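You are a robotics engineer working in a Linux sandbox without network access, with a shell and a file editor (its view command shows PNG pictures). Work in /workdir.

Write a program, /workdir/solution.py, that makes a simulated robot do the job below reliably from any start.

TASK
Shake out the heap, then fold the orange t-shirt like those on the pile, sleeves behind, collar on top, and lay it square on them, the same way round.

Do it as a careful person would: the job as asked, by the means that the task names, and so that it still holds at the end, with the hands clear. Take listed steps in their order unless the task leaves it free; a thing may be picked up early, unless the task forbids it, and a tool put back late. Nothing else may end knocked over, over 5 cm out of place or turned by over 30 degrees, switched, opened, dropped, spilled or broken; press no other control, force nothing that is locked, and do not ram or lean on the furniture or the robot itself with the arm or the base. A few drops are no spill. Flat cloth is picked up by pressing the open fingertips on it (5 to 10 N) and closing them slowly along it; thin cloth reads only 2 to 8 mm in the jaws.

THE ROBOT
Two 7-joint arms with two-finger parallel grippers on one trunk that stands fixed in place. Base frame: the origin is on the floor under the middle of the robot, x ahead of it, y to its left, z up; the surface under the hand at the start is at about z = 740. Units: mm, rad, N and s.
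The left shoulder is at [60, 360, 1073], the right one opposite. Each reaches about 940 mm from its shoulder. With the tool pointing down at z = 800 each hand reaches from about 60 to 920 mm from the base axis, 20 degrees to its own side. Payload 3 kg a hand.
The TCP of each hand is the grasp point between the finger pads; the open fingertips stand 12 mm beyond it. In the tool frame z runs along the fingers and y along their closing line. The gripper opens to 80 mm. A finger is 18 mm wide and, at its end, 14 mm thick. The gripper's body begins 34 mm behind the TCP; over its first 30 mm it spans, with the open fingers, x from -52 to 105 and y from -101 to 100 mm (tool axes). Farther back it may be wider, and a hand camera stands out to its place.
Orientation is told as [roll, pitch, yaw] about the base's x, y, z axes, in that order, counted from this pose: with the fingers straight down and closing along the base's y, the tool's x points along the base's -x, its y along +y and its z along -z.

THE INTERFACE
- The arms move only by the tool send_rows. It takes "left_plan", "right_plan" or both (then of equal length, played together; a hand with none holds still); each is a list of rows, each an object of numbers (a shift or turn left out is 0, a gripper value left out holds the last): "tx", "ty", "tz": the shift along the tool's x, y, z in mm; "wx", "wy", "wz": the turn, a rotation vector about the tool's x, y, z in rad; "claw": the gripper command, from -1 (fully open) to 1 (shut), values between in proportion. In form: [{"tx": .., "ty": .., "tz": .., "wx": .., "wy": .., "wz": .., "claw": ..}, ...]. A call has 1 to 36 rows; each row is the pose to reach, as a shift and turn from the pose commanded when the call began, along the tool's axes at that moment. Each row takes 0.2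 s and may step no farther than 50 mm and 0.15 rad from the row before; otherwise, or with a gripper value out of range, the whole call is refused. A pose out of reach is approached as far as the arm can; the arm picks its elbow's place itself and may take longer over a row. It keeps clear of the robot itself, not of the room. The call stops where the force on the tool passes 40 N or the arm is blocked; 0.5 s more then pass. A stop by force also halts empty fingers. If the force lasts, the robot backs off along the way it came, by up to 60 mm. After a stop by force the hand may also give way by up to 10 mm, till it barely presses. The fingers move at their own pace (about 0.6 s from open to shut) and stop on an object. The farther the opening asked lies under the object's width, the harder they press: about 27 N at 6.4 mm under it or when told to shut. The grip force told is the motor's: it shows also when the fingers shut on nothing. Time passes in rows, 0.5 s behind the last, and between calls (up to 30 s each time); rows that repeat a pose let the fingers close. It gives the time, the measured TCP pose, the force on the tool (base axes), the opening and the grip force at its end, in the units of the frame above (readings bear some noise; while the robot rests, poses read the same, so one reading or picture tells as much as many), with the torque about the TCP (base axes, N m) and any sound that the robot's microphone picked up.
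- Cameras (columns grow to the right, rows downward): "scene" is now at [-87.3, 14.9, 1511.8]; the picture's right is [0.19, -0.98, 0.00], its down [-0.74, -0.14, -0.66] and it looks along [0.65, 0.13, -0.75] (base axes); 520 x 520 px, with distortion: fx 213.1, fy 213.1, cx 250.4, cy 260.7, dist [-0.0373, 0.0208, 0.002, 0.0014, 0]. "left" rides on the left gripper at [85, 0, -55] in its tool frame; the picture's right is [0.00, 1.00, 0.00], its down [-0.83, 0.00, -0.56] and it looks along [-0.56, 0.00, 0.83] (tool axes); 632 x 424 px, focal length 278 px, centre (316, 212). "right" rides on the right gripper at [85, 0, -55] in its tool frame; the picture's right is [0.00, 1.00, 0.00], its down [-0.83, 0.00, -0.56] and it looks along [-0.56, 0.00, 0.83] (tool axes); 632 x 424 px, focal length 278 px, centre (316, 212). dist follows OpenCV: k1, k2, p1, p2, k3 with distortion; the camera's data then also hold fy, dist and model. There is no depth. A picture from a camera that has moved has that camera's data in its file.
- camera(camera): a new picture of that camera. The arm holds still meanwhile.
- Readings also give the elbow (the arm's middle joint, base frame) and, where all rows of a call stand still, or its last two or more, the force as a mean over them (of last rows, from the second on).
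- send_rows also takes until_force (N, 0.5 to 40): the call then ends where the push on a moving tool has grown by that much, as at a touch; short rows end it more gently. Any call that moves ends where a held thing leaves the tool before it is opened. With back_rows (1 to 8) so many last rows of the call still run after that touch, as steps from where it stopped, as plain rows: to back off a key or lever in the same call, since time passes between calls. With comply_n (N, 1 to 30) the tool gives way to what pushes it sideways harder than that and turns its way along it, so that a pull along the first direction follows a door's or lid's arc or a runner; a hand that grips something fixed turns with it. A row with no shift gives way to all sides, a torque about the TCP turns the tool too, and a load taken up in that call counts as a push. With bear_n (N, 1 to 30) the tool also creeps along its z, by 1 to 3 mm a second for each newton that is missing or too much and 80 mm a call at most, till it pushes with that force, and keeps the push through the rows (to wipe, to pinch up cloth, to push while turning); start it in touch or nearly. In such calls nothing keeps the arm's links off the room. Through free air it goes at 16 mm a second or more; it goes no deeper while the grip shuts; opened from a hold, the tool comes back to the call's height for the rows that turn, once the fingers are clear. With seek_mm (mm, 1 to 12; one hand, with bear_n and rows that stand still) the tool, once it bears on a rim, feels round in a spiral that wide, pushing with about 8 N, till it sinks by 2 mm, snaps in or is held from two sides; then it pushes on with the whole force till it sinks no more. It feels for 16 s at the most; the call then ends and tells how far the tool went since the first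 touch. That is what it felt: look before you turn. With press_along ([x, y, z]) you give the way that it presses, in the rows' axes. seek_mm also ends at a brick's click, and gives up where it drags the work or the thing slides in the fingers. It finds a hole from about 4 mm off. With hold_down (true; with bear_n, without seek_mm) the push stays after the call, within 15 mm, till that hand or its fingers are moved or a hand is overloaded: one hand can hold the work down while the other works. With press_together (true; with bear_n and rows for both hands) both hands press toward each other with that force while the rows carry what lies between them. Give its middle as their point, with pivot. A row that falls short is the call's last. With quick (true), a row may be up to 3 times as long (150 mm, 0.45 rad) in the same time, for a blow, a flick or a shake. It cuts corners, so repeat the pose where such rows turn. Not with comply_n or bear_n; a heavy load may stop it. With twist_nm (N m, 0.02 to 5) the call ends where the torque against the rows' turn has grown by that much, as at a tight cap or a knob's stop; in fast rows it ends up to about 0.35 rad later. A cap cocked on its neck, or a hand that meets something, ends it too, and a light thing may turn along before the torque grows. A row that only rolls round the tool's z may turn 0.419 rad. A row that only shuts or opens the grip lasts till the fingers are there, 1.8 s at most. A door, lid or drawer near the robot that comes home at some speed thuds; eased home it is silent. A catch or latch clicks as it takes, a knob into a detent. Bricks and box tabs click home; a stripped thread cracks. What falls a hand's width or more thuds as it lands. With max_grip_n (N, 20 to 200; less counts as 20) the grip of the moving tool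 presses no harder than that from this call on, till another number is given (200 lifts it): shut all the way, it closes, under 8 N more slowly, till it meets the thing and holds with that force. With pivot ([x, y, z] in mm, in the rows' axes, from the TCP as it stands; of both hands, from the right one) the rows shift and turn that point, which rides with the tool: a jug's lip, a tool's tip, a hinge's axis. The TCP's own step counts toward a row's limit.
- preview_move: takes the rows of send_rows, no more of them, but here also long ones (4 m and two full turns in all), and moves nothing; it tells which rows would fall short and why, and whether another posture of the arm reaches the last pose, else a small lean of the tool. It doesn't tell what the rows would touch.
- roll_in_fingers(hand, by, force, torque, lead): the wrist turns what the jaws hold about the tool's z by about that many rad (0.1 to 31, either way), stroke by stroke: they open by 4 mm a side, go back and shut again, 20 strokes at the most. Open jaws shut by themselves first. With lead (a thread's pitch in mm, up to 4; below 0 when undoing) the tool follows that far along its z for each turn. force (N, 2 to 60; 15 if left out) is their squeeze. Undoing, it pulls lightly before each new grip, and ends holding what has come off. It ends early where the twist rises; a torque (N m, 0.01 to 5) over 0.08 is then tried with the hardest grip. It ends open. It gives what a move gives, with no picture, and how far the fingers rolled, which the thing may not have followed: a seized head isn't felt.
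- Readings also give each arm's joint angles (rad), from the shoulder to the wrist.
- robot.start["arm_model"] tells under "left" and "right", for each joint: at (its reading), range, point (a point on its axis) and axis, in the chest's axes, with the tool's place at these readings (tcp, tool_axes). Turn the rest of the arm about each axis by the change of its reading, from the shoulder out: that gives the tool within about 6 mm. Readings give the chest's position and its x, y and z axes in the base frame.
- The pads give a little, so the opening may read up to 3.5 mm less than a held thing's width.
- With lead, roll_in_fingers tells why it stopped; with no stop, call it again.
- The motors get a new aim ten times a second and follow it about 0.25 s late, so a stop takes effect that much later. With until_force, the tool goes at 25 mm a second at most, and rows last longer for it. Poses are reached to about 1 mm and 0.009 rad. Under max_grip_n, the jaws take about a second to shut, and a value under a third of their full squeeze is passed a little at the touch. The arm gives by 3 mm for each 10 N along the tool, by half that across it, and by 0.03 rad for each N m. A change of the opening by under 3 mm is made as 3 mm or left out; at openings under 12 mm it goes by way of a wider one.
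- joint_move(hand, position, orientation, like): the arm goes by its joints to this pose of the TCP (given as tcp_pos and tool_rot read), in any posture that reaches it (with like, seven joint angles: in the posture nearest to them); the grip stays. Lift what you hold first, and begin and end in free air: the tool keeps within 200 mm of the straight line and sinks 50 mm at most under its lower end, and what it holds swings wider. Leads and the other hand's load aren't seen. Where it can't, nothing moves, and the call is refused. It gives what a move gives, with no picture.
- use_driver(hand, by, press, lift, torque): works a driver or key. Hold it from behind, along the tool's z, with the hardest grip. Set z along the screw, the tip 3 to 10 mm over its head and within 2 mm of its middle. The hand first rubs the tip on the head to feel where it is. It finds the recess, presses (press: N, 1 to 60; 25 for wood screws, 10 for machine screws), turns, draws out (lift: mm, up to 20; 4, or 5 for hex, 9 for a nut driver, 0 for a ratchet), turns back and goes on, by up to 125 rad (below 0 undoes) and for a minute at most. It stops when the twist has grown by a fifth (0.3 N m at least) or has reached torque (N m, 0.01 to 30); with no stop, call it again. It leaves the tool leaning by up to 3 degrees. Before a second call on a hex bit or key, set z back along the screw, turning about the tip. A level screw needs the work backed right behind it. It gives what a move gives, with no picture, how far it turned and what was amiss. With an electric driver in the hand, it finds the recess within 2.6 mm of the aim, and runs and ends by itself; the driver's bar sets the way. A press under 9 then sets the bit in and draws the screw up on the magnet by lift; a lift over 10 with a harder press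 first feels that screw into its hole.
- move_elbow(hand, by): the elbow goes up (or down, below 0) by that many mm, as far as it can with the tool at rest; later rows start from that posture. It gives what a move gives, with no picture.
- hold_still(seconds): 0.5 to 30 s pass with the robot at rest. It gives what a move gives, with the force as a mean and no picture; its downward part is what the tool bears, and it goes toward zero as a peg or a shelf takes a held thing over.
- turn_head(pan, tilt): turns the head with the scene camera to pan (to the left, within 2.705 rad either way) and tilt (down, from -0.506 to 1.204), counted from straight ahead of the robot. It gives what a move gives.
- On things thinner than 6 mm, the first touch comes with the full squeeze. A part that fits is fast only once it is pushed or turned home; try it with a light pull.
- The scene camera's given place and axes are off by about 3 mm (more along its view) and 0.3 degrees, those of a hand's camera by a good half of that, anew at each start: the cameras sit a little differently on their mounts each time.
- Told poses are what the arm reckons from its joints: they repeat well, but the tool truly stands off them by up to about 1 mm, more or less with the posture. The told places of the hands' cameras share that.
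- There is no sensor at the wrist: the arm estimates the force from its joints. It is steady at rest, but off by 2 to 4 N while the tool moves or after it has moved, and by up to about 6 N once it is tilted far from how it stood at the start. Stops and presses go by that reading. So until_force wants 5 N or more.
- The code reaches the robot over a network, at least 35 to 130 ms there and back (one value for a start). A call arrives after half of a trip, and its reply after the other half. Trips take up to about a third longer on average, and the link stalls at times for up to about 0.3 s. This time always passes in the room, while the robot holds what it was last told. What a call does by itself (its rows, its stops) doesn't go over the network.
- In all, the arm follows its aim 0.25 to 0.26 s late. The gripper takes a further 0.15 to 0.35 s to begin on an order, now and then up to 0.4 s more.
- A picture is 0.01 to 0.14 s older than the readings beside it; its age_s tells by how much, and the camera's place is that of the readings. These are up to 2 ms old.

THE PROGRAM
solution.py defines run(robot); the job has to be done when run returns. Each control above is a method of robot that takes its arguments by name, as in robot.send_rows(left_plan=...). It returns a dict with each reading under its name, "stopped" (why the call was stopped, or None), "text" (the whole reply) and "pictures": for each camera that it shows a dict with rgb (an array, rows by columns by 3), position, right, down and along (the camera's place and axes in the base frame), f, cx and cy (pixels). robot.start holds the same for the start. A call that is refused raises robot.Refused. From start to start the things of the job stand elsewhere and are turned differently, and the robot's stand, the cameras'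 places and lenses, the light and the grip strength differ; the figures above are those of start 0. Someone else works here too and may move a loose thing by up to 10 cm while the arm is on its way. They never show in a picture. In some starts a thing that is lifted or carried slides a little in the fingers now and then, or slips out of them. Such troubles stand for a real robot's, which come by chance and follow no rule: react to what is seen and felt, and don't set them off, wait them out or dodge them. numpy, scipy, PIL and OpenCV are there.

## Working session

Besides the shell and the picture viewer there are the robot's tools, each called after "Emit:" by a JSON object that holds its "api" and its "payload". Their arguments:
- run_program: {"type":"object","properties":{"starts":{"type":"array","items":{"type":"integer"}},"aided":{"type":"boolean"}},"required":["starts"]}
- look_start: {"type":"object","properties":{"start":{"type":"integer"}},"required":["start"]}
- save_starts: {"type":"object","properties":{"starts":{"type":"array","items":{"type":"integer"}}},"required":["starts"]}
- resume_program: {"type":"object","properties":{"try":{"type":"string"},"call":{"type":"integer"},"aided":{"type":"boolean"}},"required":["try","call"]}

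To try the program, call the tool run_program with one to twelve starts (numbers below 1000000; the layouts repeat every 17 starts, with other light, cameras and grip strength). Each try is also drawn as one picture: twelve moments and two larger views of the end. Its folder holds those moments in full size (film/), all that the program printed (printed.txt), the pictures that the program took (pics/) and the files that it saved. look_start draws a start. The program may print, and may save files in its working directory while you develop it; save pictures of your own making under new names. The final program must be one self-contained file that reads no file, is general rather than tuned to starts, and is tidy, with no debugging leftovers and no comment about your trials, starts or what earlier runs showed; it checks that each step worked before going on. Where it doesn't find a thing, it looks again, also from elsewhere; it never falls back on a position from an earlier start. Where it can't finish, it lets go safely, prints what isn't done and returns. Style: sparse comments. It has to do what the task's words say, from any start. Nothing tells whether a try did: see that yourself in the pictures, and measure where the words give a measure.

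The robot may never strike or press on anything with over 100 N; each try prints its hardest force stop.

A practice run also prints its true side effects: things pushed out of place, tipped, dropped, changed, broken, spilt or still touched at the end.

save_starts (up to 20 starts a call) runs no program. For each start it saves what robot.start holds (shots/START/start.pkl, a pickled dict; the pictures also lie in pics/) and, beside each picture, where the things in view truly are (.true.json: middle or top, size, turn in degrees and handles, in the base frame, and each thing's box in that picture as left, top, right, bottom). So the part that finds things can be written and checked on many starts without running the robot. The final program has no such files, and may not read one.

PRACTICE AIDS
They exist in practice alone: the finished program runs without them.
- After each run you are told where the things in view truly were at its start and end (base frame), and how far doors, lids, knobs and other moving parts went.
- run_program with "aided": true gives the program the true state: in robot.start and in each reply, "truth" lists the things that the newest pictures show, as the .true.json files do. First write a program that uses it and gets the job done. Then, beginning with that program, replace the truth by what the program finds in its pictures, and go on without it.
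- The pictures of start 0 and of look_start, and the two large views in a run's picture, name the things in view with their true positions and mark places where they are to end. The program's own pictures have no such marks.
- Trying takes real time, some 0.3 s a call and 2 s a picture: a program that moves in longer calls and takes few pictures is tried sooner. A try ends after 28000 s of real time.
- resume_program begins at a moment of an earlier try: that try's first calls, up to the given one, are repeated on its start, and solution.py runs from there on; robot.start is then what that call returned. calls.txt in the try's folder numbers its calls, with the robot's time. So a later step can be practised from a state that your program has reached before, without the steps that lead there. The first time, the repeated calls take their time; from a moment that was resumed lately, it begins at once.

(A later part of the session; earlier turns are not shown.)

Emit:
{"api": "run_program", "payload": {"starts": [17,18,19,20,21,22,23,24,25,26,27,28], "aided": true}}

```text
start 17: the program ran to its end; ended at 9 s after 10 calls; force stops 0; side effects: none; picture: runs/023_start17/film.png
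truly, at the start (base frame, mm): orange t-shirt middle [534.0, 140.0, 772.0], its own corners (two of the hem, then the upper outer ends) [[456.0, 155.0, 741.0], [529.0, 145.0, 741.0], [558.0, 33.0, 741.0], [499.0, 228.0, 741.0]], the middle of its top edge [610.0, 98.0, 745.0], 21% lying open; honey jar middle [411.0, -295.0, 777.0], turned 0.0 degrees; folded orange t-shirt middle [547.0, 414.0, 771.0], turned -113.0 degrees; folded orange t-shirt middle [541.0, 411.0, 750.0], turned -116.0 degrees; jam jar middle [411.0, -371.0, 777.0], turned 0.0 degrees; pillar candle middle [411.0, -447.0, 781.0], turned 0.0 degrees
truly, at the end (base frame, mm): orange t-shirt middle [534.0, 140.0, 772.0], its own corners (two of the hem, then the upper outer ends) [[456.0, 155.0, 741.0], [529.0, 145.0, 741.0], [558.0, 33.0, 741.0], [499.0, 228.0, 741.0]], the middle of its top edge [610.0, 98.0, 745.0], 21% lying open; jam jar middle [411.0, -371.0, 777.0], turned 0.0 degrees; pillar candle middle [411.0, -447.0, 781.0], turned 0.0 degrees; honey jar middle [411.0, -295.0, 777.0], turned 0.0 degrees; tea tin middle [411.0, -523.0, 780.0], turned 0.0 degrees; cinnamon tin middle [411.0, -599.0, 782.0], turned 0.0 degrees; gift crate middle [610.0, -485.0, 763.0], turned -90.0 degrees
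   truth left [[456.0, 155.0, 741.0], [529.0, 145.0, 741.0], [558.0, 33.0, 741.0], [499.0, 228.0, 741.0]] neck [610.0, 98.0, 745.0] open 0.21 top 851.0
[end] real 16 clock 9.2 l: [470.5, 78.5, 1130.1] w80.0 g0.1 Fz-1.5 E[170, 309, 1376] r: [450.5, -379.1, 1099.4] w80.0 g0.0 Fz1.3 E[-21, -378, 1389]

start 18: the program ran to its end; ended at 8 s after 10 calls; force stops 0; side effects: none; picture: runs/023_start18/film.png
truly, at the start (base frame, mm): orange t-shirt middle [482.0, 195.0, 772.0], its own corners (two of the hem, then the upper outer ends) [[403.0, 201.0, 741.0], [476.0, 199.0, 741.0], [518.0, 90.0, 741.0], [439.0, 279.0, 741.0]], the middle of its top edge [562.0, 161.0, 745.0], 21% lying open; folded orange t-shirt middle [546.0, 477.0, 771.0], turned -108.0 degrees; folded orange t-shirt middle [541.0, 471.0, 750.0], turned -111.0 degrees
truly, at the end (base frame, mm): orange t-shirt middle [482.0, 195.0, 772.0], its own corners (two of the hem, then the upper outer ends) [[403.0, 201.0, 741.0], [476.0, 199.0, 741.0], [518.0, 90.0, 741.0], [439.0, 279.0, 741.0]], the middle of its top edge [562.0, 161.0, 745.0], 21% lying open; pillar candle middle [311.0, -397.0, 781.0], turned 0.0 degrees; gift crate middle [510.0, -435.0, 763.0], turned -90.0 degrees; jam jar middle [311.0, -321.0, 777.0], turned 0.0 degrees; tea tin middle [311.0, -473.0, 780.0], turned 0.0 degrees; honey jar middle [311.0, -245.0, 777.0], turned 0.0 degrees; cinnamon tin middle [311.0, -549.0, 782.0], turned 0.0 degrees
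   truth left [[403.0, 201.0, 741.0], [476.0, 199.0, 741.0], [518.0, 90.0, 741.0], [439.0, 279.0, 741.0]] neck [562.0, 161.0, 745.0] open 0.21 top 851.0
[end] real 17 clock 8.4 l: [469.8, 79.6, 1129.3] w80.0 g0.0 Fz0.3 E[167, 310, 1377] r: [451.0, -378.7, 1099.3] w80.0 g0.1 Fz-1.1 E[-22, -375, 1389]

start 19: the program ran to its end; ended at 9 s after 10 calls; force stops 0; side effects: none; picture: runs/023_start19/film.png
truly, at the start (base frame, mm): orange t-shirt middle [673.0, 88.0, 772.0], its own corners (two of the hem, then the upper outer ends) [[595.0, 75.0, 741.0], [666.0, 91.0, 741.0], [733.0, -4.0, 741.0], [610.0, 159.0, 741.0]], the middle of its top edge [759.0, 75.0, 745.0], 20% lying open; honey jar middle [511.0, -345.0, 777.0], turned 0.0 degrees; jam jar middle [511.0, -421.0, 777.0], turned 0.0 degrees; pillar candle middle [511.0, -497.0, 781.0], turned 0.0 degrees; folded orange t-shirt middle [716.0, 283.0, 771.0], turned -90.0 degrees; folded orange t-shirt middle [715.0, 273.0, 750.0], turned -93.0 degrees; tea tin middle [511.0, -573.0, 780.0], turned 0.0 degrees
truly, at the end (base frame, mm): orange t-shirt middle [673.0, 88.0, 772.0], its own corners (two of the hem, then the upper outer ends) [[595.0, 75.0, 741.0], [666.0, 91.0, 741.0], [733.0, -4.0, 741.0], [610.0, 159.0, 741.0]], the middle of its top edge [759.0, 75.0, 745.0], 20% lying open; honey jar middle [511.0, -345.0, 777.0], turned 0.0 degrees; jam jar middle [511.0, -421.0, 777.0], turned 0.0 degrees; pillar candle middle [511.0, -497.0, 781.0], turned 0.0 degrees; tea tin middle [511.0, -573.0, 780.0], turned 0.0 degrees; cinnamon tin middle [511.0, -649.0, 782.0], turned 0.0 degrees
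   truth left [[595.0, 75.0, 741.0], [666.0, 91.0, 741.0], [733.0, -4.0, 741.0], [610.0, 159.0, 741.0]] neck [759.0, 75.0, 745.0] open 0.2 top 851.0
[end] real 16 clock 9.1 l: [469.8, 78.7, 1128.4] w79.9 g0.0 Fz-1.7 E[168, 308, 1377] r: [451.7, -380.0, 1100.2] w79.9 g0.1 Fz-1.1 E[-20, -363, 1390]

start 20: the program ran to its end; ended at 7 s after 10 calls; force stops 0; side effects: none; picture: runs/023_start20/film.png
truly, at the start (base frame, mm): orange t-shirt middle [514.0, 80.0, 772.0], its own corners (two of the hem, then the upper outer ends) [[436.0, 67.0, 741.0], [507.0, 83.0, 741.0], [573.0, -14.0, 741.0], [452.0, 151.0, 741.0]], the middle of its top edge [600.0, 65.0, 745.0], 21% lying open; honey jar middle [411.0, -345.0, 777.0], turned 0.0 degrees; folded orange t-shirt middle [644.0, 292.0, 771.0], turned -111.0 degrees; folded orange t-shirt middle [638.0, 288.0, 750.0], turned -113.0 degrees; jam jar middle [411.0, -421.0, 777.0], turned 0.0 degrees; pillar candle middle [411.0, -497.0, 781.0], turned 0.0 degrees
truly, at the end (base frame, mm): orange t-shirt middle [514.0, 80.0, 772.0], its own corners (two of the hem, then the upper outer ends) [[436.0, 67.0, 741.0], [507.0, 83.0, 741.0], [573.0, -14.0, 741.0], [452.0, 151.0, 741.0]], the middle of its top edge [600.0, 65.0, 745.0], 21% lying open; honey jar middle [411.0, -345.0, 777.0], turned 0.0 degrees; jam jar middle [411.0, -421.0, 777.0], turned 0.0 degrees; pillar candle middle [411.0, -497.0, 781.0], turned 0.0 degrees; tea tin middle [411.0, -573.0, 780.0], turned 0.0 degrees; gift crate middle [610.0, -535.0, 763.0], turned -90.0 degrees; cinnamon tin middle [411.0, -649.0, 782.0], turned 0.0 degrees
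   truth left [[436.0, 67.0, 741.0], [507.0, 83.0, 741.0], [573.0, -14.0, 741.0], [452.0, 151.0, 741.0]] neck [600.0, 65.0, 745.0] open 0.21 top 851.0
[end] real 16 clock 6.9 l: [469.8, 79.6, 1130.1] w80.0 g0.0 Fz-1.6 E[166, 310, 1378] r: [449.9, -379.3, 1098.7] w80.0 g0.0 Fz-0.2 E[-24, -373, 1388]

start 21: the program ran to its end; ended at 8 s after 10 calls; force stops 0; side effects: none; picture: runs/023_start21/film.png
truly, at the start (base frame, mm): orange t-shirt middle [702.0, 152.0, 772.0], its own corners (two of the hem, then the upper outer ends) [[624.0, 138.0, 741.0], [695.0, 155.0, 741.0], [764.0, 61.0, 741.0], [637.0, 222.0, 741.0]], the middle of its top edge [788.0, 141.0, 745.0], 21% lying open; honey jar middle [561.0, -295.0, 777.0], turned 0.0 degrees; jam jar middle [561.0, -371.0, 777.0], turned 0.0 degrees; pillar candle middle [561.0, -447.0, 781.0], turned 0.0 degrees; folded orange t-shirt middle [784.0, 360.0, 771.0], turned -77.0 degrees; folded orange t-shirt middle [786.0, 358.0, 750.0], turned -80.0 degrees; tea tin middle [561.0, -523.0, 780.0], turned 0.0 degrees
truly, at the end (base frame, mm): orange t-shirt middle [702.0, 152.0, 772.0], its own corners (two of the hem, then the upper outer ends) [[624.0, 138.0, 741.0], [695.0, 155.0, 741.0], [764.0, 61.0, 741.0], [637.0, 222.0, 741.0]], the middle of its top edge [788.0, 141.0, 745.0], 21% lying open; jam jar middle [561.0, -371.0, 777.0], turned 0.0 degrees; pillar candle middle [561.0, -447.0, 781.0], turned 0.0 degrees; honey jar middle [561.0, -295.0, 777.0], turned 0.0 degrees; tea tin middle [561.0, -523.0, 780.0], turned 0.0 degrees; cinnamon tin middle [561.0, -599.0, 782.0], turned 0.0 degrees
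   truth left [[624.0, 138.0, 741.0], [695.0, 155.0, 741.0], [764.0, 61.0, 741.0], [637.0, 222.0, 741.0]] neck [788.0, 141.0, 745.0] open 0.21 top 851.0
[end] real 18 clock 7.7 l: [469.9, 80.0, 1129.3] w80.0 g0.0 Fz0.5 E[166, 310, 1378] r: [450.3, -379.1, 1098.1] w80.0 g0.0 Fz-0.3 E[-23, -370, 1389]

start 22: the program ran to its end; ended at 9 s after 10 calls; force stops 0; side effects: none; picture: runs/023_start22/film.png
truly, at the start (base frame, mm): orange t-shirt middle [598.0, 320.0, 772.0], its own corners (two of the hem, then the upper outer ends) [[519.0, 329.0, 741.0], [592.0, 324.0, 741.0], [630.0, 214.0, 741.0], [557.0, 405.0, 741.0]], the middle of its top edge [676.0, 283.0, 745.0], 20% lying open; honey jar middle [461.0, -95.0, 777.0], turned 0.0 degrees; jam jar middle [461.0, -171.0, 777.0], turned 0.0 degrees; pillar candle middle [461.0, -247.0, 781.0], turned 0.0 degrees; gift crate middle [660.0, -285.0, 763.0], turned -90.0 degrees; folded orange t-shirt middle [581.0, 595.0, 771.0], turned -71.0 degrees; tea tin middle [461.0, -323.0, 780.0], turned 0.0 degrees; folded orange t-shirt middle [583.0, 589.0, 750.0], turned -73.0 degrees
truly, at the end (base frame, mm): orange t-shirt middle [598.0, 320.0, 772.0], its own corners (two of the hem, then the upper outer ends) [[519.0, 329.0, 741.0], [592.0, 324.0, 741.0], [630.0, 214.0, 741.0], [557.0, 405.0, 741.0]], the middle of its top edge [676.0, 283.0, 745.0], 20% lying open; cinnamon tin middle [461.0, -399.0, 782.0], turned 0.0 degrees; tea tin middle [461.0, -323.0, 780.0], turned 0.0 degrees; pillar candle middle [461.0, -247.0, 781.0], turned 0.0 degrees; jam jar middle [461.0, -171.0, 777.0], turned 0.0 degrees; honey jar middle [461.0, -95.0, 777.0], turned 0.0 degrees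; gift crate middle [660.0, -285.0, 763.0], turned -90.0 degrees
   truth left [[519.0, 329.0, 741.0], [592.0, 324.0, 741.0], [630.0, 214.0, 741.0], [557.0, 405.0, 741.0]] neck [676.0, 283.0, 745.0] open 0.2 top 851.0
[end] real 20 clock 8.8 l: [472.8, 80.8, 1129.1] w80.0 g0.1 Fz2.3 E[172, 309, 1376] r: [450.2, -380.1, 1099.0] w80.0 g0.1 Fz0.2 E[-22, -385, 1388]

start 23: the program ran to its end; ended at 9 s after 10 calls; force stops 0; side effects: none; picture: runs/023_start23/film.png
truly, at the start (base frame, mm): orange t-shirt middle [690.0, 148.0, 772.0], its own corners (two of the hem, then the upper outer ends) [[611.0, 147.0, 741.0], [684.0, 152.0, 741.0], [735.0, 47.0, 741.0], [639.0, 228.0, 741.0]], the middle of its top edge [773.0, 122.0, 745.0], 20% lying open; honey jar middle [561.0, -295.0, 777.0], turned 0.0 degrees; folded orange t-shirt middle [665.0, 428.0, 771.0], turned -91.0 degrees; folded orange t-shirt middle [664.0, 418.0, 750.0], turned -94.0 degrees; jam jar middle [561.0, -371.0, 777.0], turned 0.0 degrees; pillar candle middle [561.0, -447.0, 781.0], turned 0.0 degrees
truly, at the end (base frame, mm): orange t-shirt middle [690.0, 148.0, 772.0], its own corners (two of the hem, then the upper outer ends) [[611.0, 147.0, 741.0], [684.0, 152.0, 741.0], [735.0, 47.0, 741.0], [639.0, 228.0, 741.0]], the middle of its top edge [773.0, 122.0, 745.0], 20% lying open; jam jar middle [561.0, -371.0, 777.0], turned 0.0 degrees; pillar candle middle [561.0, -447.0, 781.0], turned 0.0 degrees; honey jar middle [561.0, -295.0, 777.0], turned 0.0 degrees; tea tin middle [561.0, -523.0, 780.0], turned 0.0 degrees; cinnamon tin middle [561.0, -599.0, 782.0], turned 0.0 degrees
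   truth left [[611.0, 147.0, 741.0], [684.0, 152.0, 741.0], [735.0, 47.0, 741.0], [639.0, 228.0, 741.0]] neck [773.0, 122.0, 745.0] open 0.2 top 851.0
[end] real 16 clock 8.8 l: [470.0, 81.5, 1130.5] w79.9 g0.1 Fz-2.6 E[169, 309, 1377] r: [450.4, -380.1, 1100.0] w79.9 g0.0 Fz-0.9 E[-21, -377, 1389]

start 24: the program ran to its end; ended at 9 s after 10 calls; force stops 0; side effects: none; picture: runs/023_start24/film.png
truly, at the start (base frame, mm): orange t-shirt middle [475.0, 85.0, 772.0], its own corners (two of the hem, then the upper outer ends) [[397.0, 98.0, 741.0], [469.0, 90.0, 741.0], [502.0, -22.0, 741.0], [438.0, 172.0, 741.0]], the middle of its top edge [552.0, 45.0, 745.0], 20% lying open; folded orange t-shirt middle [452.0, 345.0, 771.0], turned -74.0 degrees; folded orange t-shirt middle [454.0, 341.0, 750.0], turned -76.0 degrees; leaflet middle [834.0, -485.0, 873.0], turned -90.0 degrees
truly, at the end (base frame, mm): orange t-shirt middle [475.0, 85.0, 772.0], its own corners (two of the hem, then the upper outer ends) [[397.0, 98.0, 741.0], [469.0, 90.0, 741.0], [502.0, -22.0, 741.0], [438.0, 172.0, 741.0]], the middle of its top edge [552.0, 45.0, 745.0], 20% lying open; honey jar middle [311.0, -345.0, 777.0], turned 0.0 degrees; jam jar middle [311.0, -421.0, 777.0], turned 0.0 degrees; pillar candle middle [311.0, -497.0, 781.0], turned 0.0 degrees; gift crate middle [510.0, -535.0, 763.0], turned -90.0 degrees; tea tin middle [311.0, -573.0, 780.0], turned 0.0 degrees; cinnamon tin middle [311.0, -649.0, 782.0], turned 0.0 degrees; folded orange t-shirt middle [452.0, 345.0, 771.0], turned -74.0 degrees
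   truth left [[397.0, 98.0, 741.0], [469.0, 90.0, 741.0], [502.0, -22.0, 741.0], [438.0, 172.0, 741.0]] neck [552.0, 45.0, 745.0] open 0.2 top 851.0
[end] real 20 clock 8.8 l: [469.9, 78.1, 1128.7] w80.0 g0.0 Fz0.4 E[167, 308, 1377] r: [449.8, -379.5, 1099.7] w80.0 g0.1 Fz0.5 E[-21, -368, 1389]

start 25: the program ran to its end; ended at 8 s after 10 calls; force stops 0; side effects: none; picture: runs/023_start25/film.png
truly, at the start (base frame, mm): orange t-shirt middle [618.0, 128.0, 772.0], its own corners (two of the hem, then the upper outer ends) [[547.0, 92.0, 741.0], [610.0, 128.0, 741.0], [703.0, 57.0, 741.0], [537.0, 176.0, 741.0]], the middle of its top edge [704.0, 140.0, 745.0], 20% lying open; honey jar middle [511.0, -295.0, 777.0], turned 0.0 degrees; folded orange t-shirt middle [733.0, 329.0, 771.0], turned -76.0 degrees; jam jar middle [511.0, -371.0, 777.0], turned 0.0 degrees; folded orange t-shirt middle [735.0, 327.0, 750.0], turned -78.0 degrees; pillar candle middle [511.0, -447.0, 781.0], turned 0.0 degrees
truly, at the end (base frame, mm): orange t-shirt middle [618.0, 128.0, 772.0], its own corners (two of the hem, then the upper outer ends) [[547.0, 92.0, 741.0], [610.0, 128.0, 741.0], [703.0, 57.0, 741.0], [537.0, 176.0, 741.0]], the middle of its top edge [704.0, 140.0, 745.0], 20% lying open; jam jar middle [511.0, -371.0, 777.0], turned 0.0 degrees; pillar candle middle [511.0, -447.0, 781.0], turned 0.0 degrees; honey jar middle [511.0, -295.0, 777.0], turned 0.0 degrees; tea tin middle [511.0, -523.0, 780.0], turned 0.0 degrees; cinnamon tin middle [511.0, -599.0, 782.0], turned 0.0 degrees; gift crate middle [710.0, -485.0, 763.0], turned -90.0 degrees
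   truth left [[547.0, 92.0, 741.0], [610.0, 128.0, 741.0], [703.0, 57.0, 741.0], [537.0, 176.0, 741.0]] neck [704.0, 140.0, 745.0] open 0.2 top 851.0
[end] real 18 clock 8.0 l: [469.8, 81.2, 1128.8] w80.0 g0.1 Fz-0.8 E[167, 311, 1378] r: [450.5, -379.1, 1100.3] w80.0 g0.1 Fz0.2 E[-22, -375, 1389]

start 26: the program ran to its end; ended at 7 s after 10 calls; force stops 0; side effects: none; picture: runs/023_start26/film.png
truly, at the start (base frame, mm): orange t-shirt middle [750.0, 128.0, 772.0], its own corners (two of the hem, then the upper outer ends) [[676.0, 157.0, 741.0], [745.0, 134.0, 741.0], [753.0, 18.0, 741.0], [732.0, 221.0, 741.0]], the middle of its top edge [816.0, 72.0, 745.0], 20% lying open; honey jar middle [561.0, -295.0, 777.0], turned 0.0 degrees; jam jar middle [561.0, -371.0, 777.0], turned 0.0 degrees; pillar candle middle [561.0, -447.0, 781.0], turned 0.0 degrees; gift crate middle [760.0, -485.0, 763.0], turned -90.0 degrees; tea tin middle [561.0, -523.0, 780.0], turned 0.0 degrees; folded orange t-shirt middle [807.0, 462.0, 771.0], turned -85.0 degrees; folded orange t-shirt middle [809.0, 456.0, 750.0], turned -88.0 degrees
truly, at the end (base frame, mm): orange t-shirt middle [750.0, 128.0, 772.0], its own corners (two of the hem, then the upper outer ends) [[676.0, 157.0, 741.0], [745.0, 134.0, 741.0], [753.0, 18.0, 741.0], [732.0, 221.0, 741.0]], the middle of its top edge [816.0, 72.0, 745.0], 20% lying open; jam jar middle [561.0, -371.0, 777.0], turned 0.0 degrees; pillar candle middle [561.0, -447.0, 781.0], turned 0.0 degrees; honey jar middle [561.0, -295.0, 777.0], turned 0.0 degrees; tea tin middle [561.0, -523.0, 780.0], turned 0.0 degrees; cinnamon tin middle [561.0, -599.0, 782.0], turned 0.0 degrees
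   truth left [[676.0, 157.0, 741.0], [745.0, 134.0, 741.0], [753.0, 18.0, 741.0], [732.0, 221.0, 741.0]] neck [816.0, 72.0, 745.0] open 0.2 top 851.0
[end] real 14 clock 6.7 l: [469.4, 80.4, 1130.2] w80.1 g0.1 Fz1.0 E[166, 311, 1378] r: [450.8, -379.8, 1097.6] w80.1 g0.0 Fz0.2 E[-21, -363, 1389]

start 27: the program ran to its end; ended at 8 s after 10 calls; force stops 0; side effects: none; picture: runs/023_start27/film.png
truly, at the start (base frame, mm): orange t-shirt middle [657.0, 37.0, 772.0], its own corners (two of the hem, then the upper outer ends) [[578.0, 48.0, 741.0], [651.0, 42.0, 741.0], [687.0, -69.0, 741.0], [617.0, 123.0, 741.0]], the middle of its top edge [735.0, 0.0, 745.0], 21% lying open; honey jar middle [461.0, -345.0, 777.0], turned 0.0 degrees; jam jar middle [461.0, -421.0, 777.0], turned 0.0 degrees; pillar candle middle [461.0, -497.0, 781.0], turned 0.0 degrees; gift crate middle [660.0, -535.0, 763.0], turned -90.0 degrees; folded orange t-shirt middle [712.0, 342.0, 771.0], turned -75.0 degrees; folded orange t-shirt middle [714.0, 340.0, 750.0], turned -78.0 degrees
truly, at the end (base frame, mm): orange t-shirt middle [657.0, 37.0, 772.0], its own corners (two of the hem, then the upper outer ends) [[578.0, 48.0, 741.0], [651.0, 42.0, 741.0], [687.0, -69.0, 741.0], [617.0, 123.0, 741.0]], the middle of its top edge [735.0, 0.0, 745.0], 21% lying open; honey jar middle [461.0, -345.0, 777.0], turned 0.0 degrees; jam jar middle [461.0, -421.0, 777.0], turned 0.0 degrees; pillar candle middle [461.0, -497.0, 781.0], turned 0.0 degrees; tea tin middle [461.0, -573.0, 780.0], turned 0.0 degrees; cinnamon tin middle [461.0, -649.0, 782.0], turned 0.0 degrees; gift crate middle [660.0, -535.0, 763.0], turned -90.0 degrees
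   truth left [[578.0, 48.0, 741.0], [651.0, 42.0, 741.0], [687.0, -69.0, 741.0], [617.0, 123.0, 741.0]] neck [735.0, 0.0, 745.0] open 0.21 top 851.0
[end] real 15 clock 8.2 l: [469.9, 80.1, 1129.0] w80.0 g0.1 Fz2.0 E[166, 309, 1378] r: [451.4, -379.0, 1098.7] w80.0 g0.0 Fz1.2 E[-20, -364, 1390]

start 28: the program ran to its end; ended at 8 s after 10 calls; force stops 0; side effects: none; picture: runs/023_start28/film.png
truly, at the start (base frame, mm): orange t-shirt middle [564.0, 153.0, 772.0], its own corners (two of the hem, then the upper outer ends) [[485.0, 159.0, 741.0], [558.0, 157.0, 741.0], [599.0, 48.0, 741.0], [521.0, 237.0, 741.0]], the middle of its top edge [644.0, 119.0, 745.0], 21% lying open; folded orange t-shirt middle [614.0, 395.0, 771.0], turned -79.0 degrees; folded orange t-shirt middle [616.0, 393.0, 750.0], turned -82.0 degrees; honey jar middle [411.0, -295.0, 777.0], turned 0.0 degrees; jam jar middle [411.0, -371.0, 777.0], turned 0.0 degrees
truly, at the end (base frame, mm): orange t-shirt middle [564.0, 153.0, 772.0], its own corners (two of the hem, then the upper outer ends) [[485.0, 159.0, 741.0], [558.0, 157.0, 741.0], [599.0, 48.0, 741.0], [521.0, 237.0, 741.0]], the middle of its top edge [644.0, 119.0, 745.0], 21% lying open; jam jar middle [411.0, -371.0, 777.0], turned 0.0 degrees; pillar candle middle [411.0, -447.0, 781.0], turned 0.0 degrees; honey jar middle [411.0, -295.0, 777.0], turned 0.0 degrees; tea tin middle [411.0, -523.0, 780.0], turned 0.0 degrees; cinnamon tin middle [411.0, -599.0, 782.0], turned 0.0 degrees; gift crate middle [610.0, -485.0, 763.0], turned -90.0 degrees
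   truth left [[485.0, 159.0, 741.0], [558.0, 157.0, 741.0], [599.0, 48.0, 741.0], [521.0, 237.0, 741.0]] neck [644.0, 119.0, 745.0] open 0.21 top 851.0
[end] real 15 clock 8.2 l: [470.2, 80.5, 1130.5] w80.0 g0.0 Fz1.3 E[169, 309, 1377] r: [449.5, -379.6, 1099.7] w80.0 g0.0 Fz0.1 E[-23, -376, 1388]
```

Emit:
{"api": "run_program", "payload": {"starts": [29,30,31,32,33], "aided": true}}

```text
start 29: the program ran to its end; ended at 9 s after 10 calls; force stops 0; side effects: none; picture: runs/024_start29/film.png
truly, at the start (base frame, mm): orange t-shirt middle [626.0, 102.0, 772.0], its own corners (two of the hem, then the upper outer ends) [[549.0, 119.0, 741.0], [621.0, 107.0, 741.0], [647.0, -6.0, 741.0], [594.0, 191.0, 741.0]], the middle of its top edge [701.0, 58.0, 745.0], 20% lying open; folded orange t-shirt middle [615.0, 331.0, 771.0], turned -96.0 degrees; folded orange t-shirt middle [612.0, 318.0, 750.0], turned -99.0 degrees; honey jar middle [411.0, -295.0, 777.0], turned 0.0 degrees
truly, at the end (base frame, mm): orange t-shirt middle [626.0, 102.0, 772.0], its own corners (two of the hem, then the upper outer ends) [[549.0, 119.0, 741.0], [621.0, 107.0, 741.0], [647.0, -6.0, 741.0], [594.0, 191.0, 741.0]], the middle of its top edge [701.0, 58.0, 745.0], 20% lying open; jam jar middle [411.0, -371.0, 777.0], turned 0.0 degrees; pillar candle middle [411.0, -447.0, 781.0], turned 0.0 degrees; honey jar middle [411.0, -295.0, 777.0], turned 0.0 degrees; tea tin middle [411.0, -523.0, 780.0], turned 0.0 degrees; cinnamon tin middle [411.0, -599.0, 782.0], turned 0.0 degrees; gift crate middle [610.0, -485.0, 763.0], turned -90.0 degrees
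   truth left [[549.0, 119.0, 741.0], [621.0, 107.0, 741.0], [647.0, -6.0, 741.0], [594.0, 191.0, 741.0]] neck [701.0, 58.0, 745.0] open 0.2 top 851.0
[end] real 15 clock 8.8 l: [469.7, 80.0, 1128.9] w80.0 g0.0 Fz-1.3 E[166, 311, 1378] r: [450.4, -379.6, 1099.5] w80.0 g0.0 Fz-1.2 E[-23, -371, 1389]

start 30: the program ran to its end; ended at 9 s after 10 calls; force stops 0; side effects: none; picture: runs/024_start30/film.png
truly, at the start (base frame, mm): orange t-shirt middle [636.0, 65.0, 772.0], its own corners (two of the hem, then the upper outer ends) [[557.0, 59.0, 741.0], [629.0, 69.0, 741.0], [688.0, -32.0, 741.0], [579.0, 141.0, 741.0]], the middle of its top edge [720.0, 45.0, 745.0], 21% lying open; folded orange t-shirt middle [561.0, 269.0, 771.0], turned -72.0 degrees; honey jar middle [411.0, -345.0, 777.0], turned 0.0 degrees; folded orange t-shirt middle [563.0, 265.0, 750.0], turned -75.0 degrees; jam jar middle [411.0, -421.0, 777.0], turned 0.0 degrees; pillar candle middle [411.0, -497.0, 781.0], turned 0.0 degrees
truly, at the end (base frame, mm): orange t-shirt middle [636.0, 65.0, 772.0], its own corners (two of the hem, then the upper outer ends) [[557.0, 59.0, 741.0], [629.0, 69.0, 741.0], [688.0, -32.0, 741.0], [579.0, 141.0, 741.0]], the middle of its top edge [720.0, 45.0, 745.0], 21% lying open; honey jar middle [411.0, -345.0, 777.0], turned 0.0 degrees; jam jar middle [411.0, -421.0, 777.0], turned 0.0 degrees; pillar candle middle [411.0, -497.0, 781.0], turned 0.0 degrees; tea tin middle [411.0, -573.0, 780.0], turned 0.0 degrees; gift crate middle [610.0, -535.0, 763.0], turned -90.0 degrees; folded orange t-shirt middle [561.0, 269.0, 771.0], turned -72.0 degrees; cinnamon tin middle [411.0, -649.0, 782.0], turned 0.0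 degrees; folded orange t-shirt middle [563.0, 265.0, 750.0], turned -75.0 degrees
   truth left [[557.0, 59.0, 741.0], [629.0, 69.0, 741.0], [688.0, -32.0, 741.0], [579.0, 141.0, 741.0]] neck [720.0, 45.0, 745.0] open 0.21 top 851.0
[end] real 16 clock 9.1 l: [470.3, 78.3, 1127.7] w80.0 g0.0 Fz2.2 E[168, 309, 1377] r: [451.7, -379.0, 1099.7] w80.0 g0.1 Fz1.3 E[-20, -381, 1389]

start 31: the program ran to its end; ended at 8 s after 10 calls; force stops 0; side effects: none; picture: runs/024_start31/film.png
truly, at the start (base frame, mm): orange t-shirt middle [635.0, 208.0, 772.0], its own corners (two of the hem, then the upper outer ends) [[558.0, 226.0, 741.0], [630.0, 214.0, 741.0], [656.0, 100.0, 741.0], [604.0, 297.0, 741.0]], the middle of its top edge [710.0, 163.0, 745.0], 21% lying open; folded orange t-shirt middle [669.0, 507.0, 771.0], turned -90.0 degrees; folded orange t-shirt middle [668.0, 498.0, 750.0], turned -92.0 degrees; honey jar middle [461.0, -245.0, 777.0], turned 0.0 degrees; jam jar middle [461.0, -321.0, 777.0], turned 0.0 degrees
truly, at the end (base frame, mm): orange t-shirt middle [635.0, 208.0, 772.0], its own corners (two of the hem, then the upper outer ends) [[558.0, 226.0, 741.0], [630.0, 214.0, 741.0], [656.0, 100.0, 741.0], [604.0, 297.0, 741.0]], the middle of its top edge [710.0, 163.0, 745.0], 21% lying open; pillar candle middle [461.0, -397.0, 781.0], turned 0.0 degrees; jam jar middle [461.0, -321.0, 777.0], turned 0.0 degrees; tea tin middle [461.0, -473.0, 780.0], turned 0.0 degrees; honey jar middle [461.0, -245.0, 777.0], turned 0.0 degrees; cinnamon tin middle [461.0, -549.0, 782.0], turned 0.0 degrees; gift crate middle [660.0, -435.0, 763.0], turned -90.0 degrees
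   truth left [[558.0, 226.0, 741.0], [630.0, 214.0, 741.0], [656.0, 100.0, 741.0], [604.0, 297.0, 741.0]] neck [710.0, 163.0, 745.0] open 0.21 top 851.0
[end] real 15 clock 8.3 l: [469.4, 77.5, 1128.8] w80.0 g0.0 Fz-0.3 E[168, 309, 1377] r: [450.3, -379.5, 1098.6] w80.0 g0.1 Fz-0.9 E[-22, -402, 1386]

start 32: the program ran to its end; ended at 7 s after 10 calls; force stops 0; side effects: none; picture: runs/024_start32/film.png
truly, at the start (base frame, mm): orange t-shirt middle [709.0, 128.0, 772.0], its own corners (two of the hem, then the upper outer ends) [[632.0, 108.0, 741.0], [702.0, 130.0, 741.0], [776.0, 40.0, 741.0], [641.0, 193.0, 741.0]], the middle of its top edge [796.0, 121.0, 745.0], 20% lying open; honey jar middle [561.0, -295.0, 777.0], turned 0.0 degrees; jam jar middle [561.0, -371.0, 777.0], turned 0.0 degrees; pillar candle middle [561.0, -447.0, 781.0], turned 0.0 degrees; folded orange t-shirt middle [804.0, 327.0, 771.0], turned -107.0 degrees; folded orange t-shirt middle [799.0, 320.0, 750.0], turned -109.0 degrees; gift crate middle [760.0, -485.0, 763.0], turned -90.0 degrees
truly, at the end (base frame, mm): orange t-shirt middle [709.0, 128.0, 772.0], its own corners (two of the hem, then the upper outer ends) [[632.0, 108.0, 741.0], [702.0, 130.0, 741.0], [776.0, 40.0, 741.0], [641.0, 193.0, 741.0]], the middle of its top edge [796.0, 121.0, 745.0], 20% lying open; jam jar middle [561.0, -371.0, 777.0], turned 0.0 degrees; pillar candle middle [561.0, -447.0, 781.0], turned 0.0 degrees; honey jar middle [561.0, -295.0, 777.0], turned 0.0 degrees; tea tin middle [561.0, -523.0, 780.0], turned 0.0 degrees; cinnamon tin middle [561.0, -599.0, 782.0], turned 0.0 degrees
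   truth left [[632.0, 108.0, 741.0], [702.0, 130.0, 741.0], [776.0, 40.0, 741.0], [641.0, 193.0, 741.0]] neck [796.0, 121.0, 745.0] open 0.2 top 851.0
[end] real 14 clock 7.0 l: [470.4, 80.7, 1128.9] w80.0 g0.1 Fz-3.2 E[167, 310, 1378] r: [450.1, -378.8, 1099.7] w80.0 g0.0 Fz-1.0 E[-21, -369, 1389]

start 33: the program ran to its end; ended at 8 s after 10 calls; force stops 0; side effects: none; picture: runs/024_start33/film.png
truly, at the start (base frame, mm): orange t-shirt middle [530.0, 96.0, 772.0], its own corners (two of the hem, then the upper outer ends) [[454.0, 119.0, 741.0], [525.0, 101.0, 741.0], [542.0, -14.0, 741.0], [506.0, 187.0, 741.0]], the middle of its top edge [601.0, 45.0, 745.0], 21% lying open; folded orange t-shirt middle [649.0, 344.0, 771.0], turned -122.0 degrees; folded orange t-shirt middle [642.0, 341.0, 750.0], turned -125.0 degrees; honey jar middle [411.0, -345.0, 777.0], turned 0.0 degrees
truly, at the end (base frame, mm): orange t-shirt middle [530.0, 96.0, 772.0], its own corners (two of the hem, then the upper outer ends) [[454.0, 119.0, 741.0], [525.0, 101.0, 741.0], [542.0, -14.0, 741.0], [506.0, 187.0, 741.0]], the middle of its top edge [601.0, 45.0, 745.0], 21% lying open; honey jar middle [411.0, -345.0, 777.0], turned 0.0 degrees; jam jar middle [411.0, -421.0, 777.0], turned 0.0 degrees; pillar candle middle [411.0, -497.0, 781.0], turned 0.0 degrees; tea tin middle [411.0, -573.0, 780.0], turned 0.0 degrees; gift crate middle [610.0, -535.0, 763.0], turned -90.0 degrees; cinnamon tin middle [411.0, -649.0, 782.0], turned 0.0 degrees
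   truth left [[454.0, 119.0, 741.0], [525.0, 101.0, 741.0], [542.0, -14.0, 741.0], [506.0, 187.0, 741.0]] neck [601.0, 45.0, 745.0] open 0.21 top 851.0
[end] real 15 clock 7.8 l: [469.8, 80.2, 1129.8] w80.1 g0.0 Fz0.7 E[167, 311, 1378] r: [450.9, -380.4, 1099.2] w80.1 g0.0 Fz0.3 E[-21, -374, 1389]
```

```bash
cd /workdir; ls runs/023_start17/pics/*.png; python3 - <<'EOF'
import cv2,numpy as np,glob
fs=sorted(glob.glob('runs/02[34]_start*/pics/*.png'))
tiles=[]
for d in sorted(glob.glob('runs/02[34]_start*'),key=lambda s:int(s.split('start')[1])):
    H=np.zeros((200,200))
    for f in glob.glob(d+'/pics/*.png'):
        if 'scene' in f or '000_' in f: continue
        im=cv2.GaussianBlur(cv2.imread(f),(0,0),1).astype(float)+3
        b,g,r=np.log(im).transpose(2,0,1)
        H+=np.histogram2d((b-g).ravel(),(r-g).ravel(),bins=200,range=[[-1.5,1],[-1,1.5]])[0]
    t=cv2.applyColorMap((np.log1p(H)/np.log1p(H.max())*255).astype(np.uint8)[::-1],cv2.COLORMAP_INFERNO)
    t=cv2.resize(t,(250,250))
    for v in (-1,-.5,0,.5,1):
        cv2.line(t,(int((v+1)*100),0),(int((v+1)*100),250),(70,70,70)); cv2.line(t,(0,int((1-v)*100)),(250,int((1-v)*100)),(70,70,70))
    cv2.putText(t,d.split('_')[1],(3,12),0,0.4,(255,255,255)); tiles.append(t)
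tiles.append(np.zeros_like(t))
cv2.imwrite('v/m.png',np.vstack([np.hstack(tiles[i:i+6]) for i in range(0,18,6)]))
EOF
```

```text
runs/023_start17/pics/000_left.png
runs/023_start17/pics/000_right.png
runs/023_start17/pics/000_scene.png
runs/023_start17/pics/002_left.png
runs/023_start17/pics/003_right.png
runs/023_start17/pics/005_left.png
runs/023_start17/pics/006_right.png
runs/023_start17/pics/009_left.png
runs/023_start17/pics/011_left.png
```

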